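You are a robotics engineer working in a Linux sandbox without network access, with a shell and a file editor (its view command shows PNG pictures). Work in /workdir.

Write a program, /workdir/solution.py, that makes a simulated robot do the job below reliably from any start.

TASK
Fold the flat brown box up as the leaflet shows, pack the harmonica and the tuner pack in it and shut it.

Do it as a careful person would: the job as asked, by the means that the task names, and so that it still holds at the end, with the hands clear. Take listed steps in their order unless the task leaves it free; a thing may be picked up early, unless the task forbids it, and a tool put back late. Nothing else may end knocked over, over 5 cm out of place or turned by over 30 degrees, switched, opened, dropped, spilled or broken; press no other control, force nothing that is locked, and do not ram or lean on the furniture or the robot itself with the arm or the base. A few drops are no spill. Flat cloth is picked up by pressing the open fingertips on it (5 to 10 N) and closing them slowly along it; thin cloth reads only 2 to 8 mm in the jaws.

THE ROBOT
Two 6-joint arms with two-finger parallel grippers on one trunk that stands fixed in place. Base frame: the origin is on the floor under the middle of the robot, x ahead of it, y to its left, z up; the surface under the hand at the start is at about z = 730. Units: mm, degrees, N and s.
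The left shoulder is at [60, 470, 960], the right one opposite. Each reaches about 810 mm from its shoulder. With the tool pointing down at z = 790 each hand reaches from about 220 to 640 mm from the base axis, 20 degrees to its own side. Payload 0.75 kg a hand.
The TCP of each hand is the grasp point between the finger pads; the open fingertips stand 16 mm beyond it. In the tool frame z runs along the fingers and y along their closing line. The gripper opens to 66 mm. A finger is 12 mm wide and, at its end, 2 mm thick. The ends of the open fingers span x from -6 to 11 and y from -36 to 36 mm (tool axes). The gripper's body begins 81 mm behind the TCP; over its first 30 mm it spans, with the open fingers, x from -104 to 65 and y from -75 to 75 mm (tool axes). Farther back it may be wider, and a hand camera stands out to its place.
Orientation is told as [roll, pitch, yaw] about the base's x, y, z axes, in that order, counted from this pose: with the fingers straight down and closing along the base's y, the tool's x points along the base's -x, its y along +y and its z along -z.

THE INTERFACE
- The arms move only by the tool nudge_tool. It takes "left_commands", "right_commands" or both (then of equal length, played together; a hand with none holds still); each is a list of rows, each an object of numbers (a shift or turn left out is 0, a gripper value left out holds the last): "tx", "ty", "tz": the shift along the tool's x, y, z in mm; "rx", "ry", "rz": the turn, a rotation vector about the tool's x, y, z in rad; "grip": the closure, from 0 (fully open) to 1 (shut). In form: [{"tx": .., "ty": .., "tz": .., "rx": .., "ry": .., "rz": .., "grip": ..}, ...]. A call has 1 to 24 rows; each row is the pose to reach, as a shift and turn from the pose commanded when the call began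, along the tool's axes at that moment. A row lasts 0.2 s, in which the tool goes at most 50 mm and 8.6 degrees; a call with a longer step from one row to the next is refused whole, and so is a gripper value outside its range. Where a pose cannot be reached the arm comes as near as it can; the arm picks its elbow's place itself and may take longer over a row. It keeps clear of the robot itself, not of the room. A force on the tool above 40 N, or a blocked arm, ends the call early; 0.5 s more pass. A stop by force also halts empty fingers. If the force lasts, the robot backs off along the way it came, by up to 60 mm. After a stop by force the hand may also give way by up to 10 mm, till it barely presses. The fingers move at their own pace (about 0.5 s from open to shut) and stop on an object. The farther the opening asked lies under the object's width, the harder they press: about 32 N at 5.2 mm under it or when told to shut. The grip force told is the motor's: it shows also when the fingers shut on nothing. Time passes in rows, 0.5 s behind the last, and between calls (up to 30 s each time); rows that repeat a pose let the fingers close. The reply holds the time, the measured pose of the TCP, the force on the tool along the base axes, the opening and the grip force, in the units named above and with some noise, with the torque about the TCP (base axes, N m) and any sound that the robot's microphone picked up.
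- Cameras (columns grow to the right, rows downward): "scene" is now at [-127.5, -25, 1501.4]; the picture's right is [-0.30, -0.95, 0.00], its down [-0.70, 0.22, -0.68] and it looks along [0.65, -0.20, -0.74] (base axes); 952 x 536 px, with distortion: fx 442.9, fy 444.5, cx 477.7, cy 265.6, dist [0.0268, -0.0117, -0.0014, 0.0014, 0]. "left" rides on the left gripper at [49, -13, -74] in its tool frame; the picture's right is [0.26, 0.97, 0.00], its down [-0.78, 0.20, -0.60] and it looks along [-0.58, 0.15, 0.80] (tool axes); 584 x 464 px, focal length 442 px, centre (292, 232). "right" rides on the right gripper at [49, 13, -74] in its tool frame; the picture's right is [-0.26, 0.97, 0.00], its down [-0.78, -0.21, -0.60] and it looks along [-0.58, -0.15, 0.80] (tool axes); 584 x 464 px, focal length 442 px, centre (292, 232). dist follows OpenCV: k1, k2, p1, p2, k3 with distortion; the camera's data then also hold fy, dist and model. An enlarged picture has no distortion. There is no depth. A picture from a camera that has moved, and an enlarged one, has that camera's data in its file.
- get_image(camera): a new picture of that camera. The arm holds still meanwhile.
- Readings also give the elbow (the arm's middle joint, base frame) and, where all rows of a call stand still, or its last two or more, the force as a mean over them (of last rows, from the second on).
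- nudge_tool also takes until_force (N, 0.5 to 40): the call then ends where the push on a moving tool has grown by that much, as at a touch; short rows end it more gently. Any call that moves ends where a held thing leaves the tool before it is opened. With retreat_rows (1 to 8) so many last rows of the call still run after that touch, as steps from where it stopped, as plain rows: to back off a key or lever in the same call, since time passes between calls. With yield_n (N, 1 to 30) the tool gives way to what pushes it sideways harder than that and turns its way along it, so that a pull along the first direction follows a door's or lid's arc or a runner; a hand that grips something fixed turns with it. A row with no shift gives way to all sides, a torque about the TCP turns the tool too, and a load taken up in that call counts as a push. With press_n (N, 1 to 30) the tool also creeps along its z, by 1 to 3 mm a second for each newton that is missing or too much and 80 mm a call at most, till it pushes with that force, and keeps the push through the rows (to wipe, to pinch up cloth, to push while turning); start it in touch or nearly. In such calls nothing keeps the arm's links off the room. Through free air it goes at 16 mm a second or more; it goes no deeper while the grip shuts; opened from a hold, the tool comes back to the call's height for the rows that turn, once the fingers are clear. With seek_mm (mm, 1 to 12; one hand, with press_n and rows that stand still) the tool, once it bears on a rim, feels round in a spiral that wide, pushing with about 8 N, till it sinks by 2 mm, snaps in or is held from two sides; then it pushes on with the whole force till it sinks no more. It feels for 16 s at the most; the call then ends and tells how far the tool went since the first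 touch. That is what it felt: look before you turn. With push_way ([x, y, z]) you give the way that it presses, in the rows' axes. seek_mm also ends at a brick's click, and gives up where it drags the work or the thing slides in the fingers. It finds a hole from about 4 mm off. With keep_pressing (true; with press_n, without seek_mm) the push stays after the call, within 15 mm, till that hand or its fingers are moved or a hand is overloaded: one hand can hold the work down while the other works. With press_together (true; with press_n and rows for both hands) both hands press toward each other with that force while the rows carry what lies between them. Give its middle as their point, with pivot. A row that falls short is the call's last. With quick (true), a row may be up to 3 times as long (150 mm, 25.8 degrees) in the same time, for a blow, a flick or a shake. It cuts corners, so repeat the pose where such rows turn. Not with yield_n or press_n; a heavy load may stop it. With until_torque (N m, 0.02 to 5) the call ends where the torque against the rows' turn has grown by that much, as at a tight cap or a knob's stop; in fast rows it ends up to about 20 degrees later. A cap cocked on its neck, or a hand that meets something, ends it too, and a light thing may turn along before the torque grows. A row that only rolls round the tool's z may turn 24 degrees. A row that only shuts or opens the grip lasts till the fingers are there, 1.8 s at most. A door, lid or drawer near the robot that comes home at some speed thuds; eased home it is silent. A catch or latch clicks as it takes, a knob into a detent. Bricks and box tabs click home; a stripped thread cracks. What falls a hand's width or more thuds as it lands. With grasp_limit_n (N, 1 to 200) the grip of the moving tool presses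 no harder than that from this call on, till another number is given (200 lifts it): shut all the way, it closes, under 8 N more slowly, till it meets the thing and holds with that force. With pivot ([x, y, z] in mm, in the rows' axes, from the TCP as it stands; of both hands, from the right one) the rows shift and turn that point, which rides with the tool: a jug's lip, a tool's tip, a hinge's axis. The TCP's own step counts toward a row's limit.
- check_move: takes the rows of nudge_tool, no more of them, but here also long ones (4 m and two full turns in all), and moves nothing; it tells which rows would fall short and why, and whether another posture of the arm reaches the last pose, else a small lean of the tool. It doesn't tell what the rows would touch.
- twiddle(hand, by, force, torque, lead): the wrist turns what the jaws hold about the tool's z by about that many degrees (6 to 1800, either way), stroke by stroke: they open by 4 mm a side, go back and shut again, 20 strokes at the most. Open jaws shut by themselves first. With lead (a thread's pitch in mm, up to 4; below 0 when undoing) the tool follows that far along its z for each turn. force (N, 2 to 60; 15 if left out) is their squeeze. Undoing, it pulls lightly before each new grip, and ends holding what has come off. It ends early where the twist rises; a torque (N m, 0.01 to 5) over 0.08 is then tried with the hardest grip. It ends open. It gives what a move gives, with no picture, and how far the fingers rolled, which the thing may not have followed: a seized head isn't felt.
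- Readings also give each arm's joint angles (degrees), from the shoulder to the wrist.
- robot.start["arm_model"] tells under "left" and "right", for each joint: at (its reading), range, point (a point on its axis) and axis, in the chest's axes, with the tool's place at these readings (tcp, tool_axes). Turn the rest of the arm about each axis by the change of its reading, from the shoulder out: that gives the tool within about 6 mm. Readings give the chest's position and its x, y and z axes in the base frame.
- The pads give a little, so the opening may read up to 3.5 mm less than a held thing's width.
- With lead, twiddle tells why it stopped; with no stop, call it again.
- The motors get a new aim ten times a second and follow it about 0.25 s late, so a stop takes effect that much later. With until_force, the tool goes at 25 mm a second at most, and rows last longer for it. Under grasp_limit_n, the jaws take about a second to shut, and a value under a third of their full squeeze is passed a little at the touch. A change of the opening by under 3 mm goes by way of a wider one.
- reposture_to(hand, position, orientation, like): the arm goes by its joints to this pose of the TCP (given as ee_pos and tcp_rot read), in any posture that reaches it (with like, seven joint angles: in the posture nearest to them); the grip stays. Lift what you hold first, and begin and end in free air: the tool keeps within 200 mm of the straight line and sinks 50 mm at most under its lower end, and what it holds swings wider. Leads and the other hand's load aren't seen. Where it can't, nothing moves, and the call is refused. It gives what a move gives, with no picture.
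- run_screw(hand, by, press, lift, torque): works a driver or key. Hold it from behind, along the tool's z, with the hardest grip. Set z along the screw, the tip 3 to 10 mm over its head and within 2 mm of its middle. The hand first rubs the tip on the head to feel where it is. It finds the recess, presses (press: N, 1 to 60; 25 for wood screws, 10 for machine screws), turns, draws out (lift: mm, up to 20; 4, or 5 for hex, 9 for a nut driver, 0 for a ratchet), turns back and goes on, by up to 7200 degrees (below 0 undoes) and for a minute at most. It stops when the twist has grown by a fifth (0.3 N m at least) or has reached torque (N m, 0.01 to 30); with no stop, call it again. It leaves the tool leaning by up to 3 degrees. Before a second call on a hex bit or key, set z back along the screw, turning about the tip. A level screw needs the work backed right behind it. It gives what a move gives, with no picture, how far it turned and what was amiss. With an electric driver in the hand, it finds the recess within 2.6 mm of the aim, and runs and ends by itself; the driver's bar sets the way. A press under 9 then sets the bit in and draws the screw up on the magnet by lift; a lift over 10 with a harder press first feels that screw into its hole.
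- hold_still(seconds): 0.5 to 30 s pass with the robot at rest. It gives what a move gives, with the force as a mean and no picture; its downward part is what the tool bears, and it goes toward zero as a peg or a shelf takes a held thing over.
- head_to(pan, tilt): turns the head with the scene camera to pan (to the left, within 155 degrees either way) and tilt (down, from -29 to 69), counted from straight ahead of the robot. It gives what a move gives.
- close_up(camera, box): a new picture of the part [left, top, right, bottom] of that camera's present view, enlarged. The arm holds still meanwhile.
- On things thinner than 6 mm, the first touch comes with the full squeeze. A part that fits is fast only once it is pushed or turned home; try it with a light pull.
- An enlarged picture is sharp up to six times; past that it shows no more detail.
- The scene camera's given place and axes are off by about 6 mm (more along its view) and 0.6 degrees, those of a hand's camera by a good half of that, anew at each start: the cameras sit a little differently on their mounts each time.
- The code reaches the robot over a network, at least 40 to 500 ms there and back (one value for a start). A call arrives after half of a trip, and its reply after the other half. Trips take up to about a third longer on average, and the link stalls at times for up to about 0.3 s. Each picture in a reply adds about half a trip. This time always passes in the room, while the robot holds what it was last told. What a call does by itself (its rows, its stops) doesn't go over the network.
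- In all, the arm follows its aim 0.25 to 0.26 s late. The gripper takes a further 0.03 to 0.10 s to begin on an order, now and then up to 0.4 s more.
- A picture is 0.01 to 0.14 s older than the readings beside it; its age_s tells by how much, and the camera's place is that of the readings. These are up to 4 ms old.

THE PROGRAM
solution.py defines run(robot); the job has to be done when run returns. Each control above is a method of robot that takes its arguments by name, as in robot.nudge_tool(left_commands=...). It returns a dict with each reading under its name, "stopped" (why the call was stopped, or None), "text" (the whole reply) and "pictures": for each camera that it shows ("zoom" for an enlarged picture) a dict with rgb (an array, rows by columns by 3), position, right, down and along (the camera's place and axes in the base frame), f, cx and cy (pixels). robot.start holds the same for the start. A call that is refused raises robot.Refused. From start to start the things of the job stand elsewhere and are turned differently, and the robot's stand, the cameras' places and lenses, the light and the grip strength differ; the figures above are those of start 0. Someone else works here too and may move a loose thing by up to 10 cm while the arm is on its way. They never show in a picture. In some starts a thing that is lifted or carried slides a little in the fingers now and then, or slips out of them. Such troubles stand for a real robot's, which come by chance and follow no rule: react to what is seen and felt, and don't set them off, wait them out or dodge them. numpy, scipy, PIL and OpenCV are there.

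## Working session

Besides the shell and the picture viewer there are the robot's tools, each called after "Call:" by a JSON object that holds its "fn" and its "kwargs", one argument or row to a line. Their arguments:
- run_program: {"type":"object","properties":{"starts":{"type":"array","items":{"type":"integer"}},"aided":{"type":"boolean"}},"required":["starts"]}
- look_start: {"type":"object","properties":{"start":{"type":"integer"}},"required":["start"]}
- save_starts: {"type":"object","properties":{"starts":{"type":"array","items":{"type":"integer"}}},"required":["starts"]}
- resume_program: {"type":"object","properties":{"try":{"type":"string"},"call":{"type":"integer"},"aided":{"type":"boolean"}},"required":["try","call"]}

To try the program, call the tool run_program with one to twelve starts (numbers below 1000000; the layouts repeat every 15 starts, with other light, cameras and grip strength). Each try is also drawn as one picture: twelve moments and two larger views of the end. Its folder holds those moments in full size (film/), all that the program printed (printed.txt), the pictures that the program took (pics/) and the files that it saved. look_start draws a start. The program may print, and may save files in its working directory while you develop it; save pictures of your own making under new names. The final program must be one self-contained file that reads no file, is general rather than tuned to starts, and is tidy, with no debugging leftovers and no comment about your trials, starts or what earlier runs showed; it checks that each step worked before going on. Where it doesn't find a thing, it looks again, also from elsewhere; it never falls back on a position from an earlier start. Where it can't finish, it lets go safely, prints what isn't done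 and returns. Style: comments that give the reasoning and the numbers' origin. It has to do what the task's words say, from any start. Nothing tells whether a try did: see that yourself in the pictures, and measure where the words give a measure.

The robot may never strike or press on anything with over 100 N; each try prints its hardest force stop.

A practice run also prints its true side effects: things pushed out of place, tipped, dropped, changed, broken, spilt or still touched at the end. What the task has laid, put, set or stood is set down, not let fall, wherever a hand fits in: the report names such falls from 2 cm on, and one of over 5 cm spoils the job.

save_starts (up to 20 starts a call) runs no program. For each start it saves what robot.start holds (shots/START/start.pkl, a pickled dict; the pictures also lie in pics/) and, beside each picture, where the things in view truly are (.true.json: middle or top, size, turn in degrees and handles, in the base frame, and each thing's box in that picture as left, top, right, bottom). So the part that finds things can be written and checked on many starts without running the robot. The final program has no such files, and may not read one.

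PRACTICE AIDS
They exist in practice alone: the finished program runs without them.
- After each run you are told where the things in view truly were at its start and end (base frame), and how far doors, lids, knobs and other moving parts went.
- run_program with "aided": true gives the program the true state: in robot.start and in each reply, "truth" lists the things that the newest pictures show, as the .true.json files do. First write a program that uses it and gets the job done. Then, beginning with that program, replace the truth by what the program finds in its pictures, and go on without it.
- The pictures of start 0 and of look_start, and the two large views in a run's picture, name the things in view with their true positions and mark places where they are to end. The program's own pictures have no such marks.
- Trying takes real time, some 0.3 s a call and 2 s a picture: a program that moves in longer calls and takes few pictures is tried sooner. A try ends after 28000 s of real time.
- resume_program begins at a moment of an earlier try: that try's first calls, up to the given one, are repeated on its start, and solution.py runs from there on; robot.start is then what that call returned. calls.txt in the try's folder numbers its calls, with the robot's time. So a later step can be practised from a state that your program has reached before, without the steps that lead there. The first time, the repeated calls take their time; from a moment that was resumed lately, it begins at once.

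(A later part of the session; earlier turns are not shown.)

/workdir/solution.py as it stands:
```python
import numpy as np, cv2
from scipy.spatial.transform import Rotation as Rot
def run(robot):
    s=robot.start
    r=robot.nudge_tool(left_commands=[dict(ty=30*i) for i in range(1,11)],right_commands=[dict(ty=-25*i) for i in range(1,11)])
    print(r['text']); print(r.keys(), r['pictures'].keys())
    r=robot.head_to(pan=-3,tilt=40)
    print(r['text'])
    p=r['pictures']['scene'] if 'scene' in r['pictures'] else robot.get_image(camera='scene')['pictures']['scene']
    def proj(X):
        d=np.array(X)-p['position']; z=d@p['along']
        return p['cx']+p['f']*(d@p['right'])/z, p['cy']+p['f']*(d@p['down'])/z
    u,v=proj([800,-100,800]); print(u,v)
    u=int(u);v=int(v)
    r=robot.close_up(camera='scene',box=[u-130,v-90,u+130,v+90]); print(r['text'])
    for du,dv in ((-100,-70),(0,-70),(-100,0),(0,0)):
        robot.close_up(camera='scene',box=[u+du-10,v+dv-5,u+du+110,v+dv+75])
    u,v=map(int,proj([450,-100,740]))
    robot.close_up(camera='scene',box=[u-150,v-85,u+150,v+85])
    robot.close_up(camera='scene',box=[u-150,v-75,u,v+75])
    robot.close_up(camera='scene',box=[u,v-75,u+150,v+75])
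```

Call:
{"fn": "run_program", "kwargs": {
  "starts": [0],
  "aided": true
}}

```text
start 0: the program ran to its end; ended at 5 s after 11 calls; force stops 0; side effects: none; picture: runs/002_start0/film.png
truly, at the start (base frame, mm): flat brown box middle [451.0, -34.0, 739.0], turned -180.0 degrees; harmonica middle [517.0, 221.0, 748.0], turned 159.0 degrees; flat brown box inside top [451.0, -36.0, 741.0], turned -180.0 degrees; tuner pack middle [549.0, -430.0, 749.0], turned 180.0 degrees; flat brown box right lid wing middle [350.0, -249.0, 739.0], turned to 0.0 degrees (shut 90.0, open 0.0); flat brown box right back ear middle [339.0, -142.0, 739.0], turned to 0.0 degrees (shut 90.0, open 0.0); flat brown box lid middle [452.0, -245.0, 739.0], turned to 0.0 degrees (shut 90.0, open 0.0); flat brown box back wall middle [452.0, -142.0, 739.0], turned to -0.0 degrees (shut 90.0, open 0.0); black work board middle [452.0, -112.0, 734.0], turned -90.0 degrees; flat brown box right side middle [338.0, -34.0, 739.0], turned to -0.0 degrees (shut 90.0, open 0.0); flat brown box lid flap middle [453.0, -344.0, 739.0], turned to 0.0 degrees (shut 90.0, open 0.0); flat brown box left lid wing middle [555.0, -248.0, 739.0], turned to 0.0 degrees (shut 90.0, open 0.0); flat brown box left back ear middle [565.0, -141.0, 739.0], turned to 0.0 degrees (shut 90.0, open 0.0); flat brown box right front ear middle [338.0, 73.0, 739.0], turned to -0.0 degrees (shut 90.0, open 0.0); flat brown box left side middle [564.0, -33.0, 739.0], turned to -0.0 degrees (shut 90.0, open 0.0); flat brown box front wall middle [451.0, 74.0, 739.0], turned to -0.0 degrees (shut 90.0, open 0.0)
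truly, at the end (base frame, mm): flat brown box middle [451.0, -34.0, 739.0], turned -180.0 degrees; harmonica middle [517.0, 221.0, 748.0], turned 159.0 degrees; flat brown box inside top [451.0, -36.0, 741.0], turned -180.0 degrees; tuner pack middle [549.0, -430.0, 749.0], turned 180.0 degrees; flat brown box lid flap middle [453.0, -344.0, 739.0], turned to 0.0 degrees (shut 90.0, open 0.0); flat brown box right lid wing middle [350.0, -249.0, 739.0], turned to 0.0 degrees (shut 90.0, open 0.0); flat brown box lid middle [452.0, -245.0, 739.0], turned to 0.0 degrees (shut 90.0, open 0.0); flat brown box left lid wing middle [555.0, -248.0, 739.0], turned to 0.0 degrees (shut 90.0, open 0.0); flat brown box right back ear middle [339.0, -142.0, 739.0], turned to 0.0 degrees (shut 90.0, open 0.0); flat brown box back wall middle [452.0, -142.0, 739.0], turned to -0.0 degrees (shut 90.0, open 0.0); black work board middle [452.0, -112.0, 734.0], turned -90.0 degrees; flat brown box inner wall middle [451.0, 134.0, 739.0], turned to -0.0 degrees (shut 90.0, open 0.0); flat brown box right front ear middle [338.0, 73.0, 739.0], turned to -0.0 degrees (shut 90.0, open 0.0); flat brown box left back ear middle [565.0, -141.0, 739.0], turned to 0.0 degrees (shut 90.0, open 0.0)
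truly, parts that move: flat brown box right lid wing turns from 90 (shut) to 0 (open) degrees: 0 at the start, 0 to 0 on the way, 0 at the end; flat brown box right back ear turns from 90 (shut) to 0 (open) degrees: 0 at the start, 0 to 0 on the way, 0 at the end; flat brown box lid turns from 90 (shut) to 0 (open) degrees: 0 at the start, 0 to 0 on the way, 0 at the end; flat brown box back wall turns from 90 (shut) to 0 (open) degrees: -0 at the start, -0 to -0 on the way, -0 at the end; flat brown box right side turns from 90 (shut) to 0 (open) degrees: -0 at the start, -0 to -0 on the way, -0 at the end; flat brown box lid flap turns from 90 (shut) to 0 (open) degrees: 0 at the start, 0 to 0 on the way, 0 at the end; flat brown box left lid wing turns from 90 (shut) to 0 (open) degrees: 0 at the start, 0 to 0 on the way, 0 at the end; flat brown box left back ear turns from 90 (shut) to 0 (open) degrees: 0 at the start, 0 to 0 on the way, 0 at the end
t: 2.6
left_ee_pos: [284.8, 359.6, 1077.2]
left_tcp_rot: [0.1, 0.4, -0.3]
left_ft_force: [2.7, -1.3, 1.3]
left_ft_torque: [-0.02, -0.08, -0.01]
left_finger_gap: 66.0
left_grasp_force: 0.1
left_joint angles: [26.1, -20.2, 0.0, 107.3, 0.2, 93.3, 25.8]
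left_elbow: [16.9, 490.8, 1261.9]
right_ee_pos: [369.1, -446.1, 1003.0]
right_tcp_rot: [0.2, 1.3, 0.0]
right_ft_force: [4.0, 0.2, 0.6]
right_ft_torque: [0.02, 0.08, -0.03]
right_finger_gap: 66.0
right_grasp_force: 0.1
right_joint angles: [4.2, -7.2, 0.0, 109.2, 0.3, 79.3, 4.1]
right_elbow: [81.0, -468.0, 1265.1]
left joints allow a turn about the tool's z of: [200.0, -150.0]
right joints allow a turn about the tool's z of: [170.0, -170.0]
chest position: [0.1, -0.1, 960.0]
chest axes: [[1.0, 0.0, 0.0], [0.0, 1.0, 0.0], [0.0, 0.0, 1.0]]
head pan, tilt: [-17.5, 47.3]
dict_keys(['stopped', 'text', 't', 'left_ee_pos', 'left_tcp_rot', 'left_ft_force', 'left_ft_torque', 'left_finger_gap', 'left_grasp_force', 'left_joint angles', 'left_elbow', 'right_ee_pos', 'right_tcp_rot', 'right_ft_force', 'right_ft_torque', 'right_finger_gap', 'right_grasp_force', 'right_joint angles', 'right_elbow', "left joints allow a turn about the tool's z of", "right joints allow a turn about the tool's z of", 'chest position', 'chest axes', 'head pan, tilt', 'truth', 'pictures']) dict_keys([])
t: 3.8
left_ee_pos: [284.1, 359.8, 1077.0]
left_tcp_rot: [0.1, 0.5, -0.3]
left_ft_force: [3.6, -1.4, 1.6]
left_ft_torque: [0.02, -0.08, 0.0]
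left_finger_gap: 66.0
left_grasp_force: 0.0
left_joint angles: [26.1, -20.3, 0.0, 107.4, 0.2, 93.3, 25.7]
left_elbow: [16.9, 490.8, 1261.9]
right_ee_pos: [369.0, -446.5, 1003.1]
right_tcp_rot: [0.2, 1.3, 0.1]
right_ft_force: [4.1, 0.5, -0.6]
right_ft_torque: [0.01, 0.12, 0.01]
right_finger_gap: 66.0
right_grasp_force: 0.1
right_joint angles: [4.1, -7.3, 0.0, 109.3, 0.3, 79.3, 3.9]
right_elbow: [81.0, -468.0, 1265.1]
chest position: [0.1, -0.1, 960.0]
chest axes: [[1.0, 0.0, 0.0], [0.0, 1.0, 0.0], [0.0, 0.0, 1.0]]
head pan, tilt: [-3.1, 40.1]
495.29880157322344 246.82244558825772
3.00 times; it has an f, cx and cy of its own
```

```bash
cd /workdir; ls runs/002_start0 runs/002_start0/*/; cat runs/002_start0/calls.txt; python3 -c "
from PIL import Image;import glob
for f in sorted(glob.glob('runs/002_start0/pics/*.png')): print(f,Image.open(f).size)"
```

```text
runs/002_start0:
calls.txt
film
film.png
pics
printed.txt
solution.py

runs/002_start0/film/:
00_0s.png
01_0s.png
02_0s.png
03_4s.png
04_4s.png
05_4s.png
06_4s.png
07_4s.png
08_4s.png
09_5s.png
10_5s.png
11_5s.png

runs/002_start0/pics/:
000_left.json
000_left.png
000_right.json
000_right.png
000_scene.json
000_scene.png
003_scene.json
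003_scene.png
004_zoom.json
004_zoom.png
005_zoom.json
005_zoom.png
006_zoom.json
006_zoom.png
007_zoom.json
007_zoom.png
008_zoom.json
008_zoom.png
009_zoom.json
009_zoom.png
010_zoom.json
010_zoom.png
011_zoom.json
011_zoom.png
1 2.6 s nudge_tool
2 3.8 s head_to
3 3.9 s get_image
4 4.1 s close_up
5 4.2 s close_up
6 4.4 s close_up
7 4.5 s close_up
8 4.6 s close_up
9 4.7 s close_up
10 4.9 s close_up
11 5.0 s close_up
runs/002_start0/pics/000_left.png (584, 464)
runs/002_start0/pics/000_right.png (584, 464)
runs/002_start0/pics/000_scene.png (952, 536)
runs/002_start0/pics/003_scene.png (952, 536)
runs/002_start0/pics/004_zoom.png (952, 537)
runs/002_start0/pics/005_zoom.png (952, 537)
runs/002_start0/pics/006_zoom.png (952, 537)
runs/002_start0/pics/007_zoom.png (952, 537)
runs/002_start0/pics/008_zoom.png (952, 537)
runs/002_start0/pics/009_zoom.png (952, 537)
runs/002_start0/pics/010_zoom.png (952, 537)
runs/002_start0/pics/011_zoom.png (952, 537)
```

View /workdir/runs/002_start0/pics/004_zoom.png

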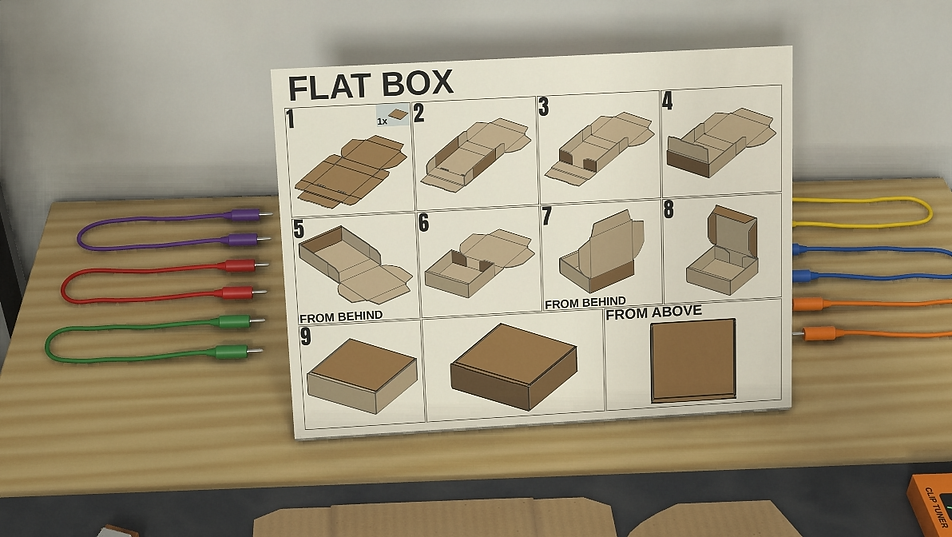

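View /workdir/runs/002_start0/pics/005_zoom.png

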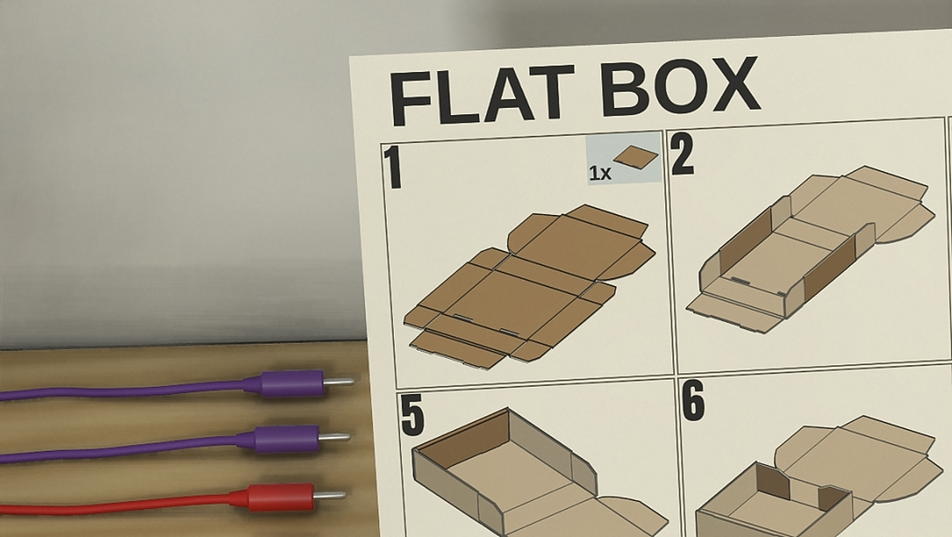

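View /workdir/runs/002_start0/pics/006_zoom.png

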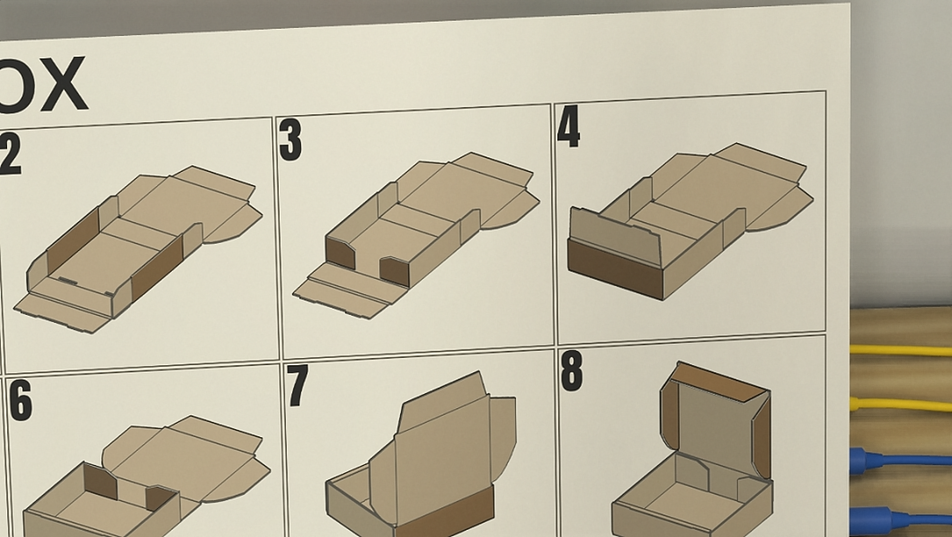

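View /workdir/runs/002_start0/pics/009_zoom.png

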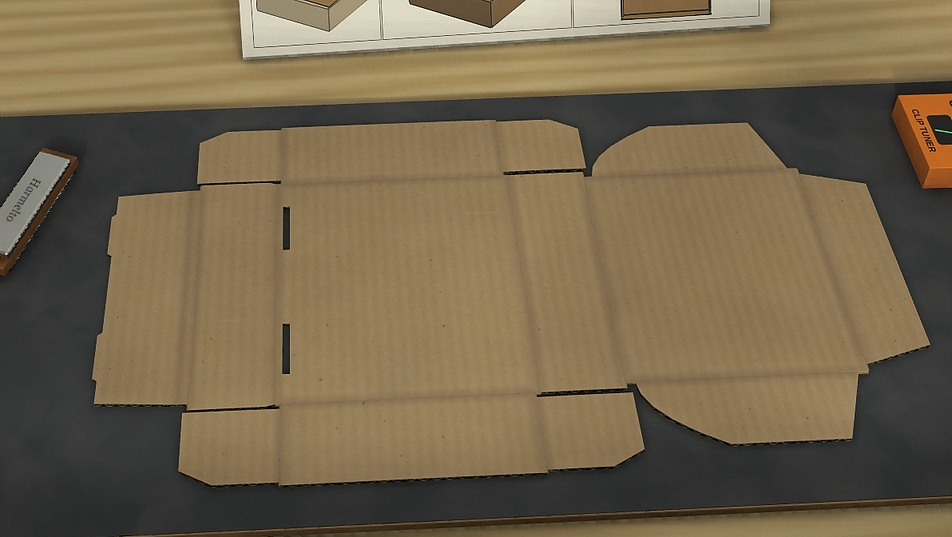

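```bash
cd /workdir; mkdir -p dev; cat > dev/u.py <<'E'
import json, numpy as np, cv2
def load(path):
    p=json.load(open(path[:-4]+'.json'))
    for k in ('position','right','down','along'): p[k]=np.array(p[k],float)
    p['rgb']=cv2.imread(path)[:,:,::-1].copy()
    return p
def proj(p,X):
    d=np.asarray(X,float)-p['position']; z=d@p['along']
    x=(d@p['right'])/z; y=(d@p['down'])/z
    if 'dist' in p:
        k1,k2,p1,p2,k3=p['dist']; r2=x*x+y*y; g=1+k1*r2+k2*r2*r2+k3*r2**3
        x,y=x*g+2*p1*x*y+p2*(r2+2*x*x), y*g+p1*(r2+2*y*y)+2*p2*x*y
    return np.stack([p['cx']+p['f']*x,p['cy']+p.get('fy',p['f'])*y],-1)
def top(p,x0,x1,y0,y1,z,s):
    xs=np.arange(x1,x0,-1/s); ys=np.arange(y1,y0,-1/s)
    Y,X=np.meshgrid(ys,xs)
    uv=proj(p,np.stack([X,Y,np.full_like(X,z)],-1)).astype(np.float32)
    return cv2.remap(p['rgb'],uv[...,0],uv[...,1],cv2.INTER_CUBIC)
E
cat > /tmp/t.py <<'E'
import sys; sys.path.insert(0,'dev')
from u import *
p=load('runs/002_start0/pics/009_zoom.png')
s=3
im=top(p,451-160,451+160,-34-360,-34+220,741,s)
im=np.ascontiguousarray(im[:,:,::-1])
for y in range(-360,221,20):
    c=int((220-y)*s); cv2.line(im,(c,0),(c,12),(0,255,0),1); cv2.putText(im,str(y),(c-12,25),0,0.4,(0,255,0),1)
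for x in range(-160,161,20):
    r=int((160-x)*s); cv2.line(im,(0,r),(12,r),(0,255,0),1); cv2.putText(im,str(x),(14,r+4),0,0.4,(0,255,0),1)
cv2.imwrite('pics/top.png',im)
E
python3 /tmp/t.py; python3 - <<'E'
import json
th={}
for s in range(15):
  for c in ('scene','left','right'):
    L=json.load(open(f'/workdir/shots/{s}/pics/000_{c}.true.json'))['things']
    b=[t for t in L if t['name']=='flat brown box']
    if not b: continue
    b=b[0]
    import numpy as np
    a=np.radians(b['yaw']+180); R=np.array([[np.cos(a),np.sin(a),0],[-np.sin(a),np.cos(a),0],[0,0,1]])
    for t in L:
        if 'moves' in t:
            th.setdefault(t['name'],[]).append(np.r_[R@(np.array(t['centre'])-b['centre']),R@(np.array(t['pivot'])-b['centre'])])
for n,v in th.items(): print(n,len(v),np.mean(v,0).round(1))
E
```

```text
flat brown box right lid wing 39 [-102.6 -214.5    0.   -82.3 -211.5    0. ]
flat brown box right back ear 42 [-113.1 -107.5    0.  -113.8  -78.3    0. ]
flat brown box lid 45 [-1.000e-01 -2.114e+02  0.000e+00 -0.000e+00 -1.347e+02  0.000e+00]
flat brown box back wall 45 [ 0.000e+00 -1.084e+02  0.000e+00 -1.000e-01 -8.170e+01  0.000e+00]
flat brown box right side 42 [-1.131e+02 -2.000e-01  0.000e+00 -8.650e+01 -1.000e-01  0.000e+00]
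flat brown box lid flap 30 [ 1.000e-01 -3.098e+02  0.000e+00  1.000e-01 -2.877e+02  0.000e+00]
flat brown box left lid wing 15 [ 102.7 -214.7    0.    82.3 -211.6    0. ]
flat brown box left back ear 12 [ 113.  -107.8    0.   113.4  -78.5    0. ]
flat brown box right front ear 42 [-113.   107.4    0.  -113.8   78.1    0. ]
flat brown box left side 21 [1.132e+02 3.000e-01 0.000e+00 8.650e+01 1.000e-01 0.000e+00]
flat brown box front wall 45 [ 1.000e-01  1.082e+02  0.000e+00 -1.000e-01  8.150e+01  0.000e+00]
flat brown box wall top 42 [1.000e-01 1.382e+02 0.000e+00 0.000e+00 1.345e+02 0.000e+00]
flat brown box inner wall 42 [ 1.000e-01  1.675e+02  0.000e+00 -0.000e+00  1.412e+02  0.000e+00]
flat brown box left front ear 33 [113.  107.6   0.  113.7  78.1   0. ]
```

View /workdir/pics/top.png

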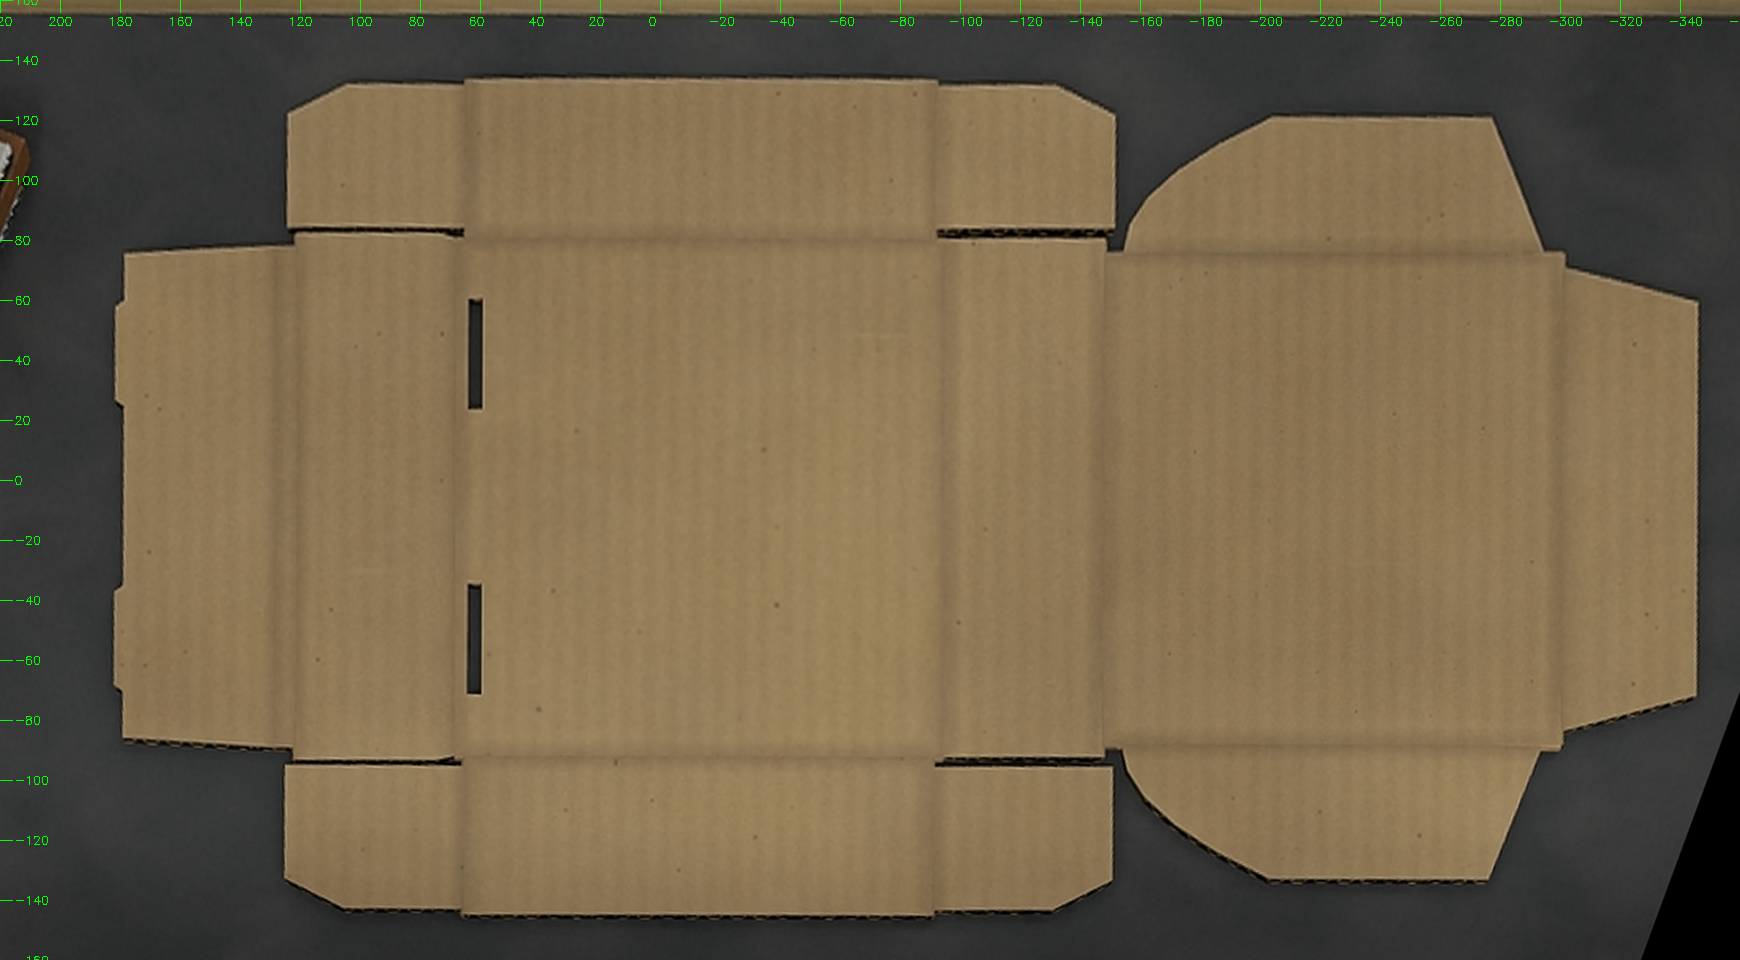

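View /workdir/runs/002_start0/film.png

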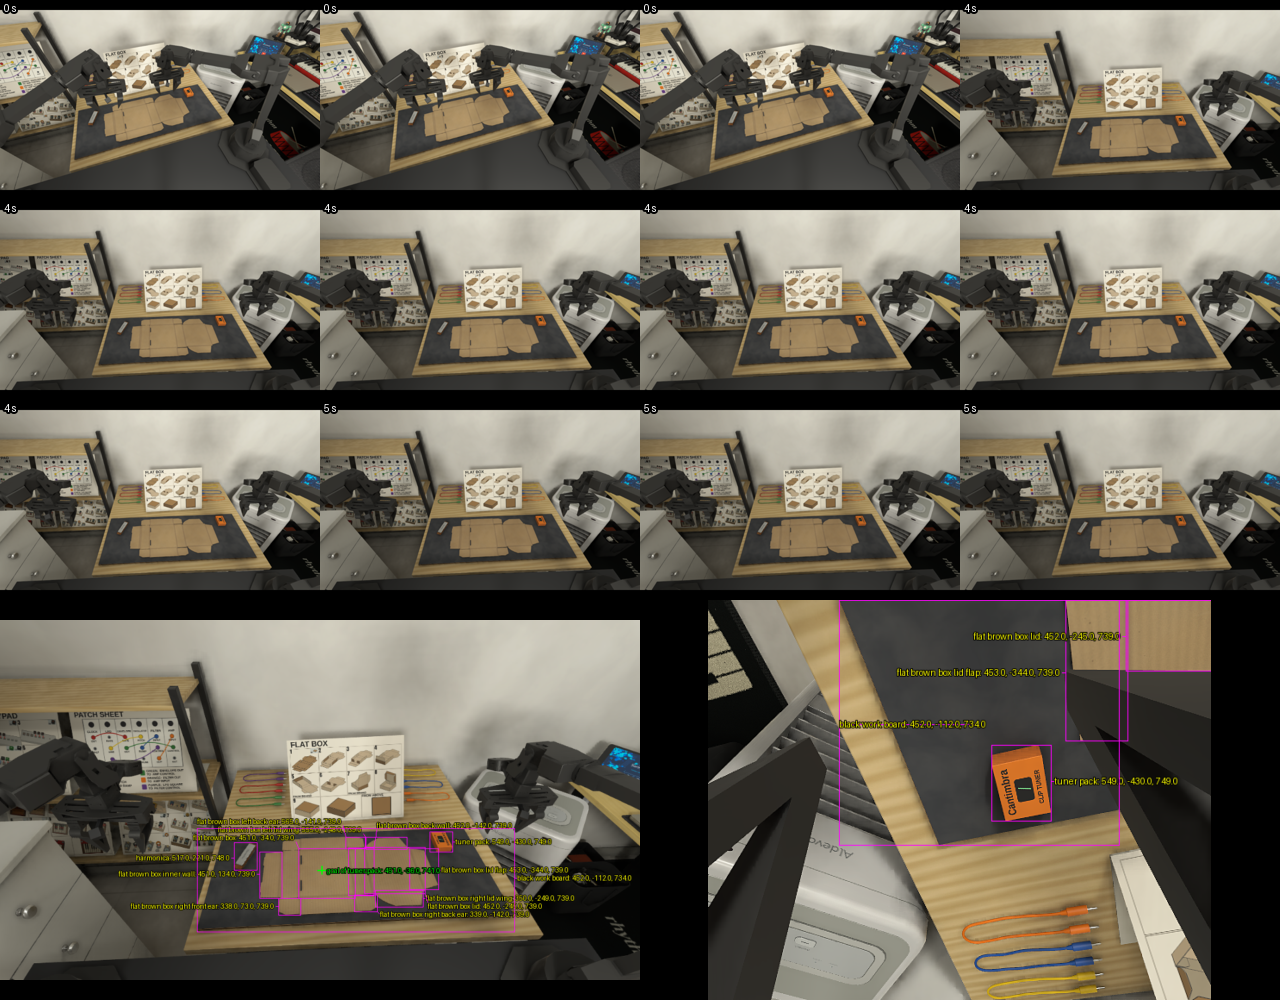

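```bash
cd /workdir; cat > dev/lib0.py <<'E'
import numpy as np, cv2, pickle, os, time
from scipy.spatial.transform import Rotation as Rot
np.set_printoptions(precision=1,suppress=True,linewidth=150)
DOWN=np.diag([-1.,1,-1])
def rpy2R(a): return Rot.from_euler('xyz',a,degrees=True).as_matrix()@DOWN
def R2rpy(R): return Rot.from_matrix(R@DOWN).as_euler('xyz',degrees=True)
def rv(v): return Rot.from_rotvec(v).as_matrix()
def lg(R): return Rot.from_matrix(R).as_rotvec()
def proj(p,X):
    d=np.asarray(X,float)-p['position']; z=d@p['along']
    return np.stack([p['cx']+p['f']*(d@p['right'])/z,p['cy']+p.get('fy',p['f'])*(d@p['down'])/z],-1)
class Bot:
    def __init__(s,robot):
        s.r=robot; s.last=robot.start; s.n=0
        s.cmd={h:s.meas(h) for h in('left','right')}; s.log=[]
    def call(s,name,**k):
        r=getattr(s.r,name)(**k); s.n+=1
        if 'left_ee_pos' in r: s.last=r
        s.log.append((name,{h:s.cmd[h] for h in s.cmd},r))
        return r
    def meas(s,h): return np.array(s.last[h+'_ee_pos']),rpy2R(s.last[h+'_tcp_rot'])
    def show(s,h,tag=''):
        l=s.last
        print(s.n,tag,h,'cmd',s.cmd[h][0],R2rpy(s.cmd[h][1]),'err',np.array(l[h+'_ee_pos'])-s.cmd[h][0],np.degrees(lg(s.meas(h)[1]@s.cmd[h][1].T)),'F',l[h+'_ft_force'],'gap',l[h+'_finger_gap'],l['stopped'] or '')
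    def jump(s,h,p,R):
        s.cmd[h]=(np.array(p,float),R)
        return s.call('reposture_to',hand=h,position=list(map(float,p)),orientation=list(map(float,R2rpy(R))))
    def path(s,h,way,step=40,turn=8,grip=None,**k):
        poses=[];p0,R0=s.cmd[h]
        for p,R in way:
            p=np.array(p,float); w=lg(R0.T@R)
            n=int(max(1,np.ceil(np.linalg.norm(p-p0)/step),np.ceil(np.degrees(np.linalg.norm(w))/turn)))
            poses+=[(p0+(p-p0)*i/n,R0@rv(w*i/n)) for i in range(1,n+1)]
            p0,R0=p,R
        while poses:
            c,poses=poses[:20],poses[20:]
            p0,R0=s.cmd[h]; rows=[]
            for p,R in c:
                d=dict(zip(('tx','ty','tz','rx','ry','rz'),map(float,np.r_[R0.T@(p-p0),lg(R0.T@R)])))
                if grip is not None: d['grip']=grip
                rows.append(d)
            s.cmd[h]=c[-1]
            r=s.call('nudge_tool',**{h+'_commands':rows},**k)
            if r['stopped']: print('STOP',r['stopped']); break
        return r
    def go(s,h,p,R=None,**k): return s.path(h,[(p,s.cmd[h][1] if R is None else R)],**k)
    def zoom(s,X,half):
        if not hasattr(s,'sc'): s.sc=s.call('get_image',camera='scene')['pictures']['scene']
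        u,v=proj(s.sc,X); w=half*s.sc['f']/np.linalg.norm(np.array(X)-s.sc['position'])
        return s.call('close_up',camera='scene',box=[int(max(0,u-w)),int(max(0,v-w*.56)),int(min(952,u+w)),int(min(536,v+w*.56))])
    def truth(s):
        o=[]
        for t in s.last.get('truth',[]):
            n=t['name'].replace('flat brown box','').strip()
            if 'now' in t: o.append('%s %.0f'%(n,t['now']))
            elif n=='': o.append('BOX %s yaw %s tilt %s'%(t['centre'],t['yaw'],t['tilt']))
        print('   truth:',', '.join(o))
E
cat > dev/e1.py <<'E'
def run(robot):
    print(os.getcwd(), os.listdir('.'), os.path.exists('/workdir/dev/u.py'))
    b=Bot(robot)
    b.go('right',[370,-450,1000],rpy2R([0,0,0])); b.show('right')
    b.call('head_to',pan=0,tilt=45)
    b.go('left',[350,0,1000],rpy2R([0,0,0])); b.show('left')
    R=rpy2R([0,-45,0]); 
    b.go('left',[400,0,950],R); b.show('left')
    b.zoom([350,0,1000],200)
    b.go('left',[400,0,950],R,grip=1); b.show('left')
    b.call('get_image',camera='left')
    R2=R@rv([0,0,np.pi/2])
    b.go('left',[400,0,950],R2); b.show('left')
    b.zoom([350,0,1000],200)
    R=rpy2R([-90,0,0])
    b.go('left',[400,-60,1000],rpy2R([-90,0,0])); b.show('left')
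    b.go('left',[400,-60,1000],R@rv([0,0,np.pi/4])); b.show('left')
    b.zoom([400,20,1000],180)
    b.go('left',[400,-60,1000],R@rv([0,0,-np.pi/4]),grip=0); b.show('left')
    b.zoom([400,20,1000],180)
    r=b.call('hold_still',seconds=1); print(r['text']); b.truth()
E
cat dev/lib0.py dev/e1.py > solution.py
```

```text
(no output)
```

Call:
{"fn": "run_program", "kwargs": {
  "starts": [0]
}}

```text
start 0: the program ran to its end; ended at 22 s after 16 calls; force stops 0; side effects: none; picture: runs/003_start0/film.png
truly, at the start (base frame, mm): flat brown box middle [451.0, -34.0, 739.0], turned -180.0 degrees; harmonica middle [517.0, 221.0, 748.0], turned 159.0 degrees; flat brown box inside top [451.0, -36.0, 741.0], turned -180.0 degrees; tuner pack middle [549.0, -430.0, 749.0], turned 180.0 degrees; flat brown box right lid wing middle [350.0, -249.0, 739.0], turned to 0.0 degrees (shut 90.0, open 0.0); flat brown box right back ear middle [339.0, -142.0, 739.0], turned to 0.0 degrees (shut 90.0, open 0.0); flat brown box lid middle [452.0, -245.0, 739.0], turned to 0.0 degrees (shut 90.0, open 0.0); flat brown box back wall middle [452.0, -142.0, 739.0], turned to -0.0 degrees (shut 90.0, open 0.0); black work board middle [452.0, -112.0, 734.0], turned -90.0 degrees; flat brown box right side middle [338.0, -34.0, 739.0], turned to -0.0 degrees (shut 90.0, open 0.0); flat brown box lid flap middle [453.0, -344.0, 739.0], turned to 0.0 degrees (shut 90.0, open 0.0); flat brown box left lid wing middle [555.0, -248.0, 739.0], turned to 0.0 degrees (shut 90.0, open 0.0); flat brown box left back ear middle [565.0, -141.0, 739.0], turned to 0.0 degrees (shut 90.0, open 0.0); flat brown box right front ear middle [338.0, 73.0, 739.0],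 turned to -0.0 degrees (shut 90.0, open 0.0); flat brown box left side middle [564.0, -33.0, 739.0], turned to -0.0 degrees (shut 90.0, open 0.0); flat brown box front wall middle [451.0, 74.0, 739.0], turned to -0.0 degrees (shut 90.0, open 0.0)
truly, at the end (base frame, mm): flat brown box middle [451.0, -34.0, 739.0], turned -180.0 degrees; harmonica middle [517.0, 221.0, 748.0], turned 159.0 degrees; flat brown box inside top [451.0, -36.0, 741.0], turned -180.0 degrees; tuner pack middle [549.0, -430.0, 749.0], turned 180.0 degrees; flat brown box right side middle [338.0, -34.0, 739.0], turned to -0.0 degrees (shut 90.0, open 0.0); flat brown box right back ear middle [339.0, -142.0, 739.0], turned to 0.0 degrees (shut 90.0, open 0.0); black work board middle [452.0, -112.0, 734.0], turned -90.0 degrees; flat brown box back wall middle [452.0, -142.0, 739.0], turned to -0.0 degrees (shut 90.0, open 0.0); flat brown box lid flap middle [453.0, -344.0, 739.0], turned to 0.0 degrees (shut 90.0, open 0.0); flat brown box right front ear middle [338.0, 73.0, 739.0], turned to -0.0 degrees (shut 90.0, open 0.0); flat brown box front wall middle [451.0, 74.0, 739.0], turned to -0.0 degrees (shut 90.0, open 0.0); flat brown box left side middle [564.0, -33.0, 739.0], turned to -0.0 degrees (shut 90.0, open 0.0); flat brown box wall top middle [451.0, 104.0, 739.0], turned to -0.0 degrees (shut 90.0, open 0.0); flat brown box right lid wing middle [350.0, -249.0, 739.0], turned to 0.0 degrees (shut 90.0, open 0.0); flat brown box left back ear middle [565.0, -141.0, 739.0], turned to 0.0 degrees (shut 90.0, open 0.0); flat brown box lid middle [452.0, -245.0, 739.0], turned to 0.0 degrees (shut 90.0, open 0.0)
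truly, parts that move: flat brown box right lid wing turns from 90 (shut) to 0 (open) degrees: 0 at the start, 0 to 0 on the way, 0 at the end; flat brown box right back ear turns from 90 (shut) to 0 (open) degrees: 0 at the start, 0 to 0 on the way, 0 at the end; flat brown box lid turns from 90 (shut) to 0 (open) degrees: 0 at the start, 0 to 0 on the way, 0 at the end; flat brown box back wall turns from 90 (shut) to 0 (open) degrees: -0 at the start, -0 to -0 on the way, -0 at the end; flat brown box right side turns from 90 (shut) to 0 (open) degrees: -0 at the start, -0 to -0 on the way, -0 at the end; flat brown box lid flap turns from 90 (shut) to 0 (open) degrees: 0 at the start, 0 to 0 on the way, 0 at the end; flat brown box left lid wing turns from 90 (shut) to 0 (open) degrees: 0 at the start, 0 to 0 on the way, 0 at the end; flat brown box left back ear turns from 90 (shut) to 0 (open) degrees: 0 at the start, 0 to 0 on the way, 0 at the end
/workdir/runs/003_start0 ['.link', 'solution.py', 'printed.txt', 'pics'] True
1  right cmd [ 370. -450. 1000.] [-0.  0. -0.] err [ 1.2  1.  -0.9] [ 0.3  0.7 -0.1] F [3.5, -0.7, 0.3] gap 66.0 
3  left cmd [ 350.   -0. 1000.] [-0.  0.  0.] err [-1.2 -0.1  2.6] [-0.2  0.1  0.1] F [0.9, -1.2, 1.4] gap 66.0 
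4  left cmd [400.   0. 950.] [  0. -45.  -0.] err [-1.   0.4 -9.2] [0.9 0.9 0.5] F [2.3, -6.3, -0.1] gap 66.0 
7  left cmd [400.   0. 950.] [  0. -45.  -0.] err [ -0.7   0.6 -10.1] [1.1 0.6 0.3] F [1.6, -3.0, -1.8] gap 0.0 
9  left cmd [400.   0. 950.] [ 45.   0. -90.] err [-0.6 -0.1 -9.4] [0.6 0.6 0.2] F [2.8, -6.0, -0.4] gap 0.0 
11  left cmd [ 400.  -60. 1000.] [-90.   0.  -0.] err [2.4 1.  5.4] [ 0.1 -0.3  0. ] F [0.0, -0.1, 1.9] gap 0.0 
12  left cmd [ 400.  -60. 1000.] [-90. -45.  -0.] err [2.4 0.7 5.2] [-0.3  0.4  0.3] F [-0.5, 0.6, 0.4] gap 0.0 
14  left cmd [ 400.  -60. 1000.] [-90.  45.   0.] err [ 0.2 -0.3  3.5] [-0.1 -0.4 -0.1] F [-1.5, 1.6, 0.6] gap 65.8 
t: 22.4
left_ee_pos: [400.3, -60.3, 1003.4]
left_tcp_rot: [-90.1, 44.7, -0.2]
left_ft_force: [-0.2, 0.2, 0.2]
left_mean force: [-0.77, 0.6, 1.02]
left_ft_torque: [0.07, -0.03, 0.01]
left_finger_gap: 65.8
left_grasp_force: 0.1
left_joint angles: [44.2, 35.9, 0.0, 87.5, 118.2, 54.6, 2.0]
left_elbow: [220.9, 313.9, 1167.9]
right_ee_pos: [369.6, -449.0, 999.5]
right_tcp_rot: [0.6, 0.4, 0.0]
right_ft_force: [1.9, 0.2, -0.4]
right_mean force: [1.9, 0.2, 0.12]
right_ft_torque: [0.02, 0.05, 0.02]
right_finger_gap: 66.0
right_grasp_force: 0.0
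right_joint angles: [3.5, -7.7, 0.0, 110.4, 0.6, 77.7, 3.4]
right_elbow: [79.0, -468.9, 1265.0]
chest position: [0.1, -0.1, 960.0]
chest axes: [[1.0, 0.0, 0.0], [0.0, 1.0, 0.0], [0.0, 0.0, 1.0]]
head pan, tilt: [-0.1, 45.0]
   truth:
```

```bash
cd /workdir; cat > dev/mont.py <<'E'
import sys,cv2,numpy as np,glob,os
# mont.py cols width files...
cols=int(sys.argv[1]); w=int(sys.argv[2]); fs=sys.argv[3:]
ims=[]
for f in fs:
    im=cv2.imread(f); h=int(w*0.565)
    s=min(w/im.shape[1],h/im.shape[0]); im=cv2.resize(im,None,fx=s,fy=s,interpolation=cv2.INTER_AREA)
    c=np.zeros((h,w,3),np.uint8); c[:min(h,im.shape[0]),:min(w,im.shape[1])]=im[:h,:w]
    cv2.putText(c,os.path.basename(f)[:-4],(4,16),0,0.55,(0,255,255),2); ims.append(c)
while len(ims)%cols: ims.append(np.zeros_like(ims[0]))
cv2.imwrite('/workdir/pics/m.png',np.vstack([np.hstack(ims[i:i+cols]) for i in range(0,len(ims),cols)]))
E
python3 dev/mont.py 2 800 runs/003_start0/pics/0{06,10,13,15}_zoom.png runs/003_start0/pics/008_left.png runs/003_start0/pics/005_scene.png
```

```text
[ WARN:0@0.010] global loadsave.cpp:275 findDecoder imread_('runs/003_start0/pics/006_zoom.png'): can't open/read file: check file path/integrity
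Traceback (most recent call last):
  File "/workdir/dev/mont.py", line 7, in <module>
    s=min(w/im.shape[1],h/im.shape[0]); im=cv2.resize(im,None,fx=s,fy=s,interpolation=cv2.INTER_AREA)
            ^^^^^^^^
AttributeError: 'NoneType' object has no attribute 'shape'
```

View /workdir/pics/m.png

```text
The path /workdir/pics/m.png does not exist. Please provide a valid path.
```

```bash
cd /workdir; ls runs/003_start0/pics/*.png; python3 dev/mont.py 2 800 $(ls runs/003_start0/pics/*.png | tail -n +4)
```

```text
runs/003_start0/pics/000_left.png
runs/003_start0/pics/000_right.png
runs/003_start0/pics/000_scene.png
runs/003_start0/pics/006_scene.png
runs/003_start0/pics/007_zoom.png
runs/003_start0/pics/009_left.png
runs/003_start0/pics/011_zoom.png
runs/003_start0/pics/015_zoom.png
runs/003_start0/pics/017_zoom.png
```

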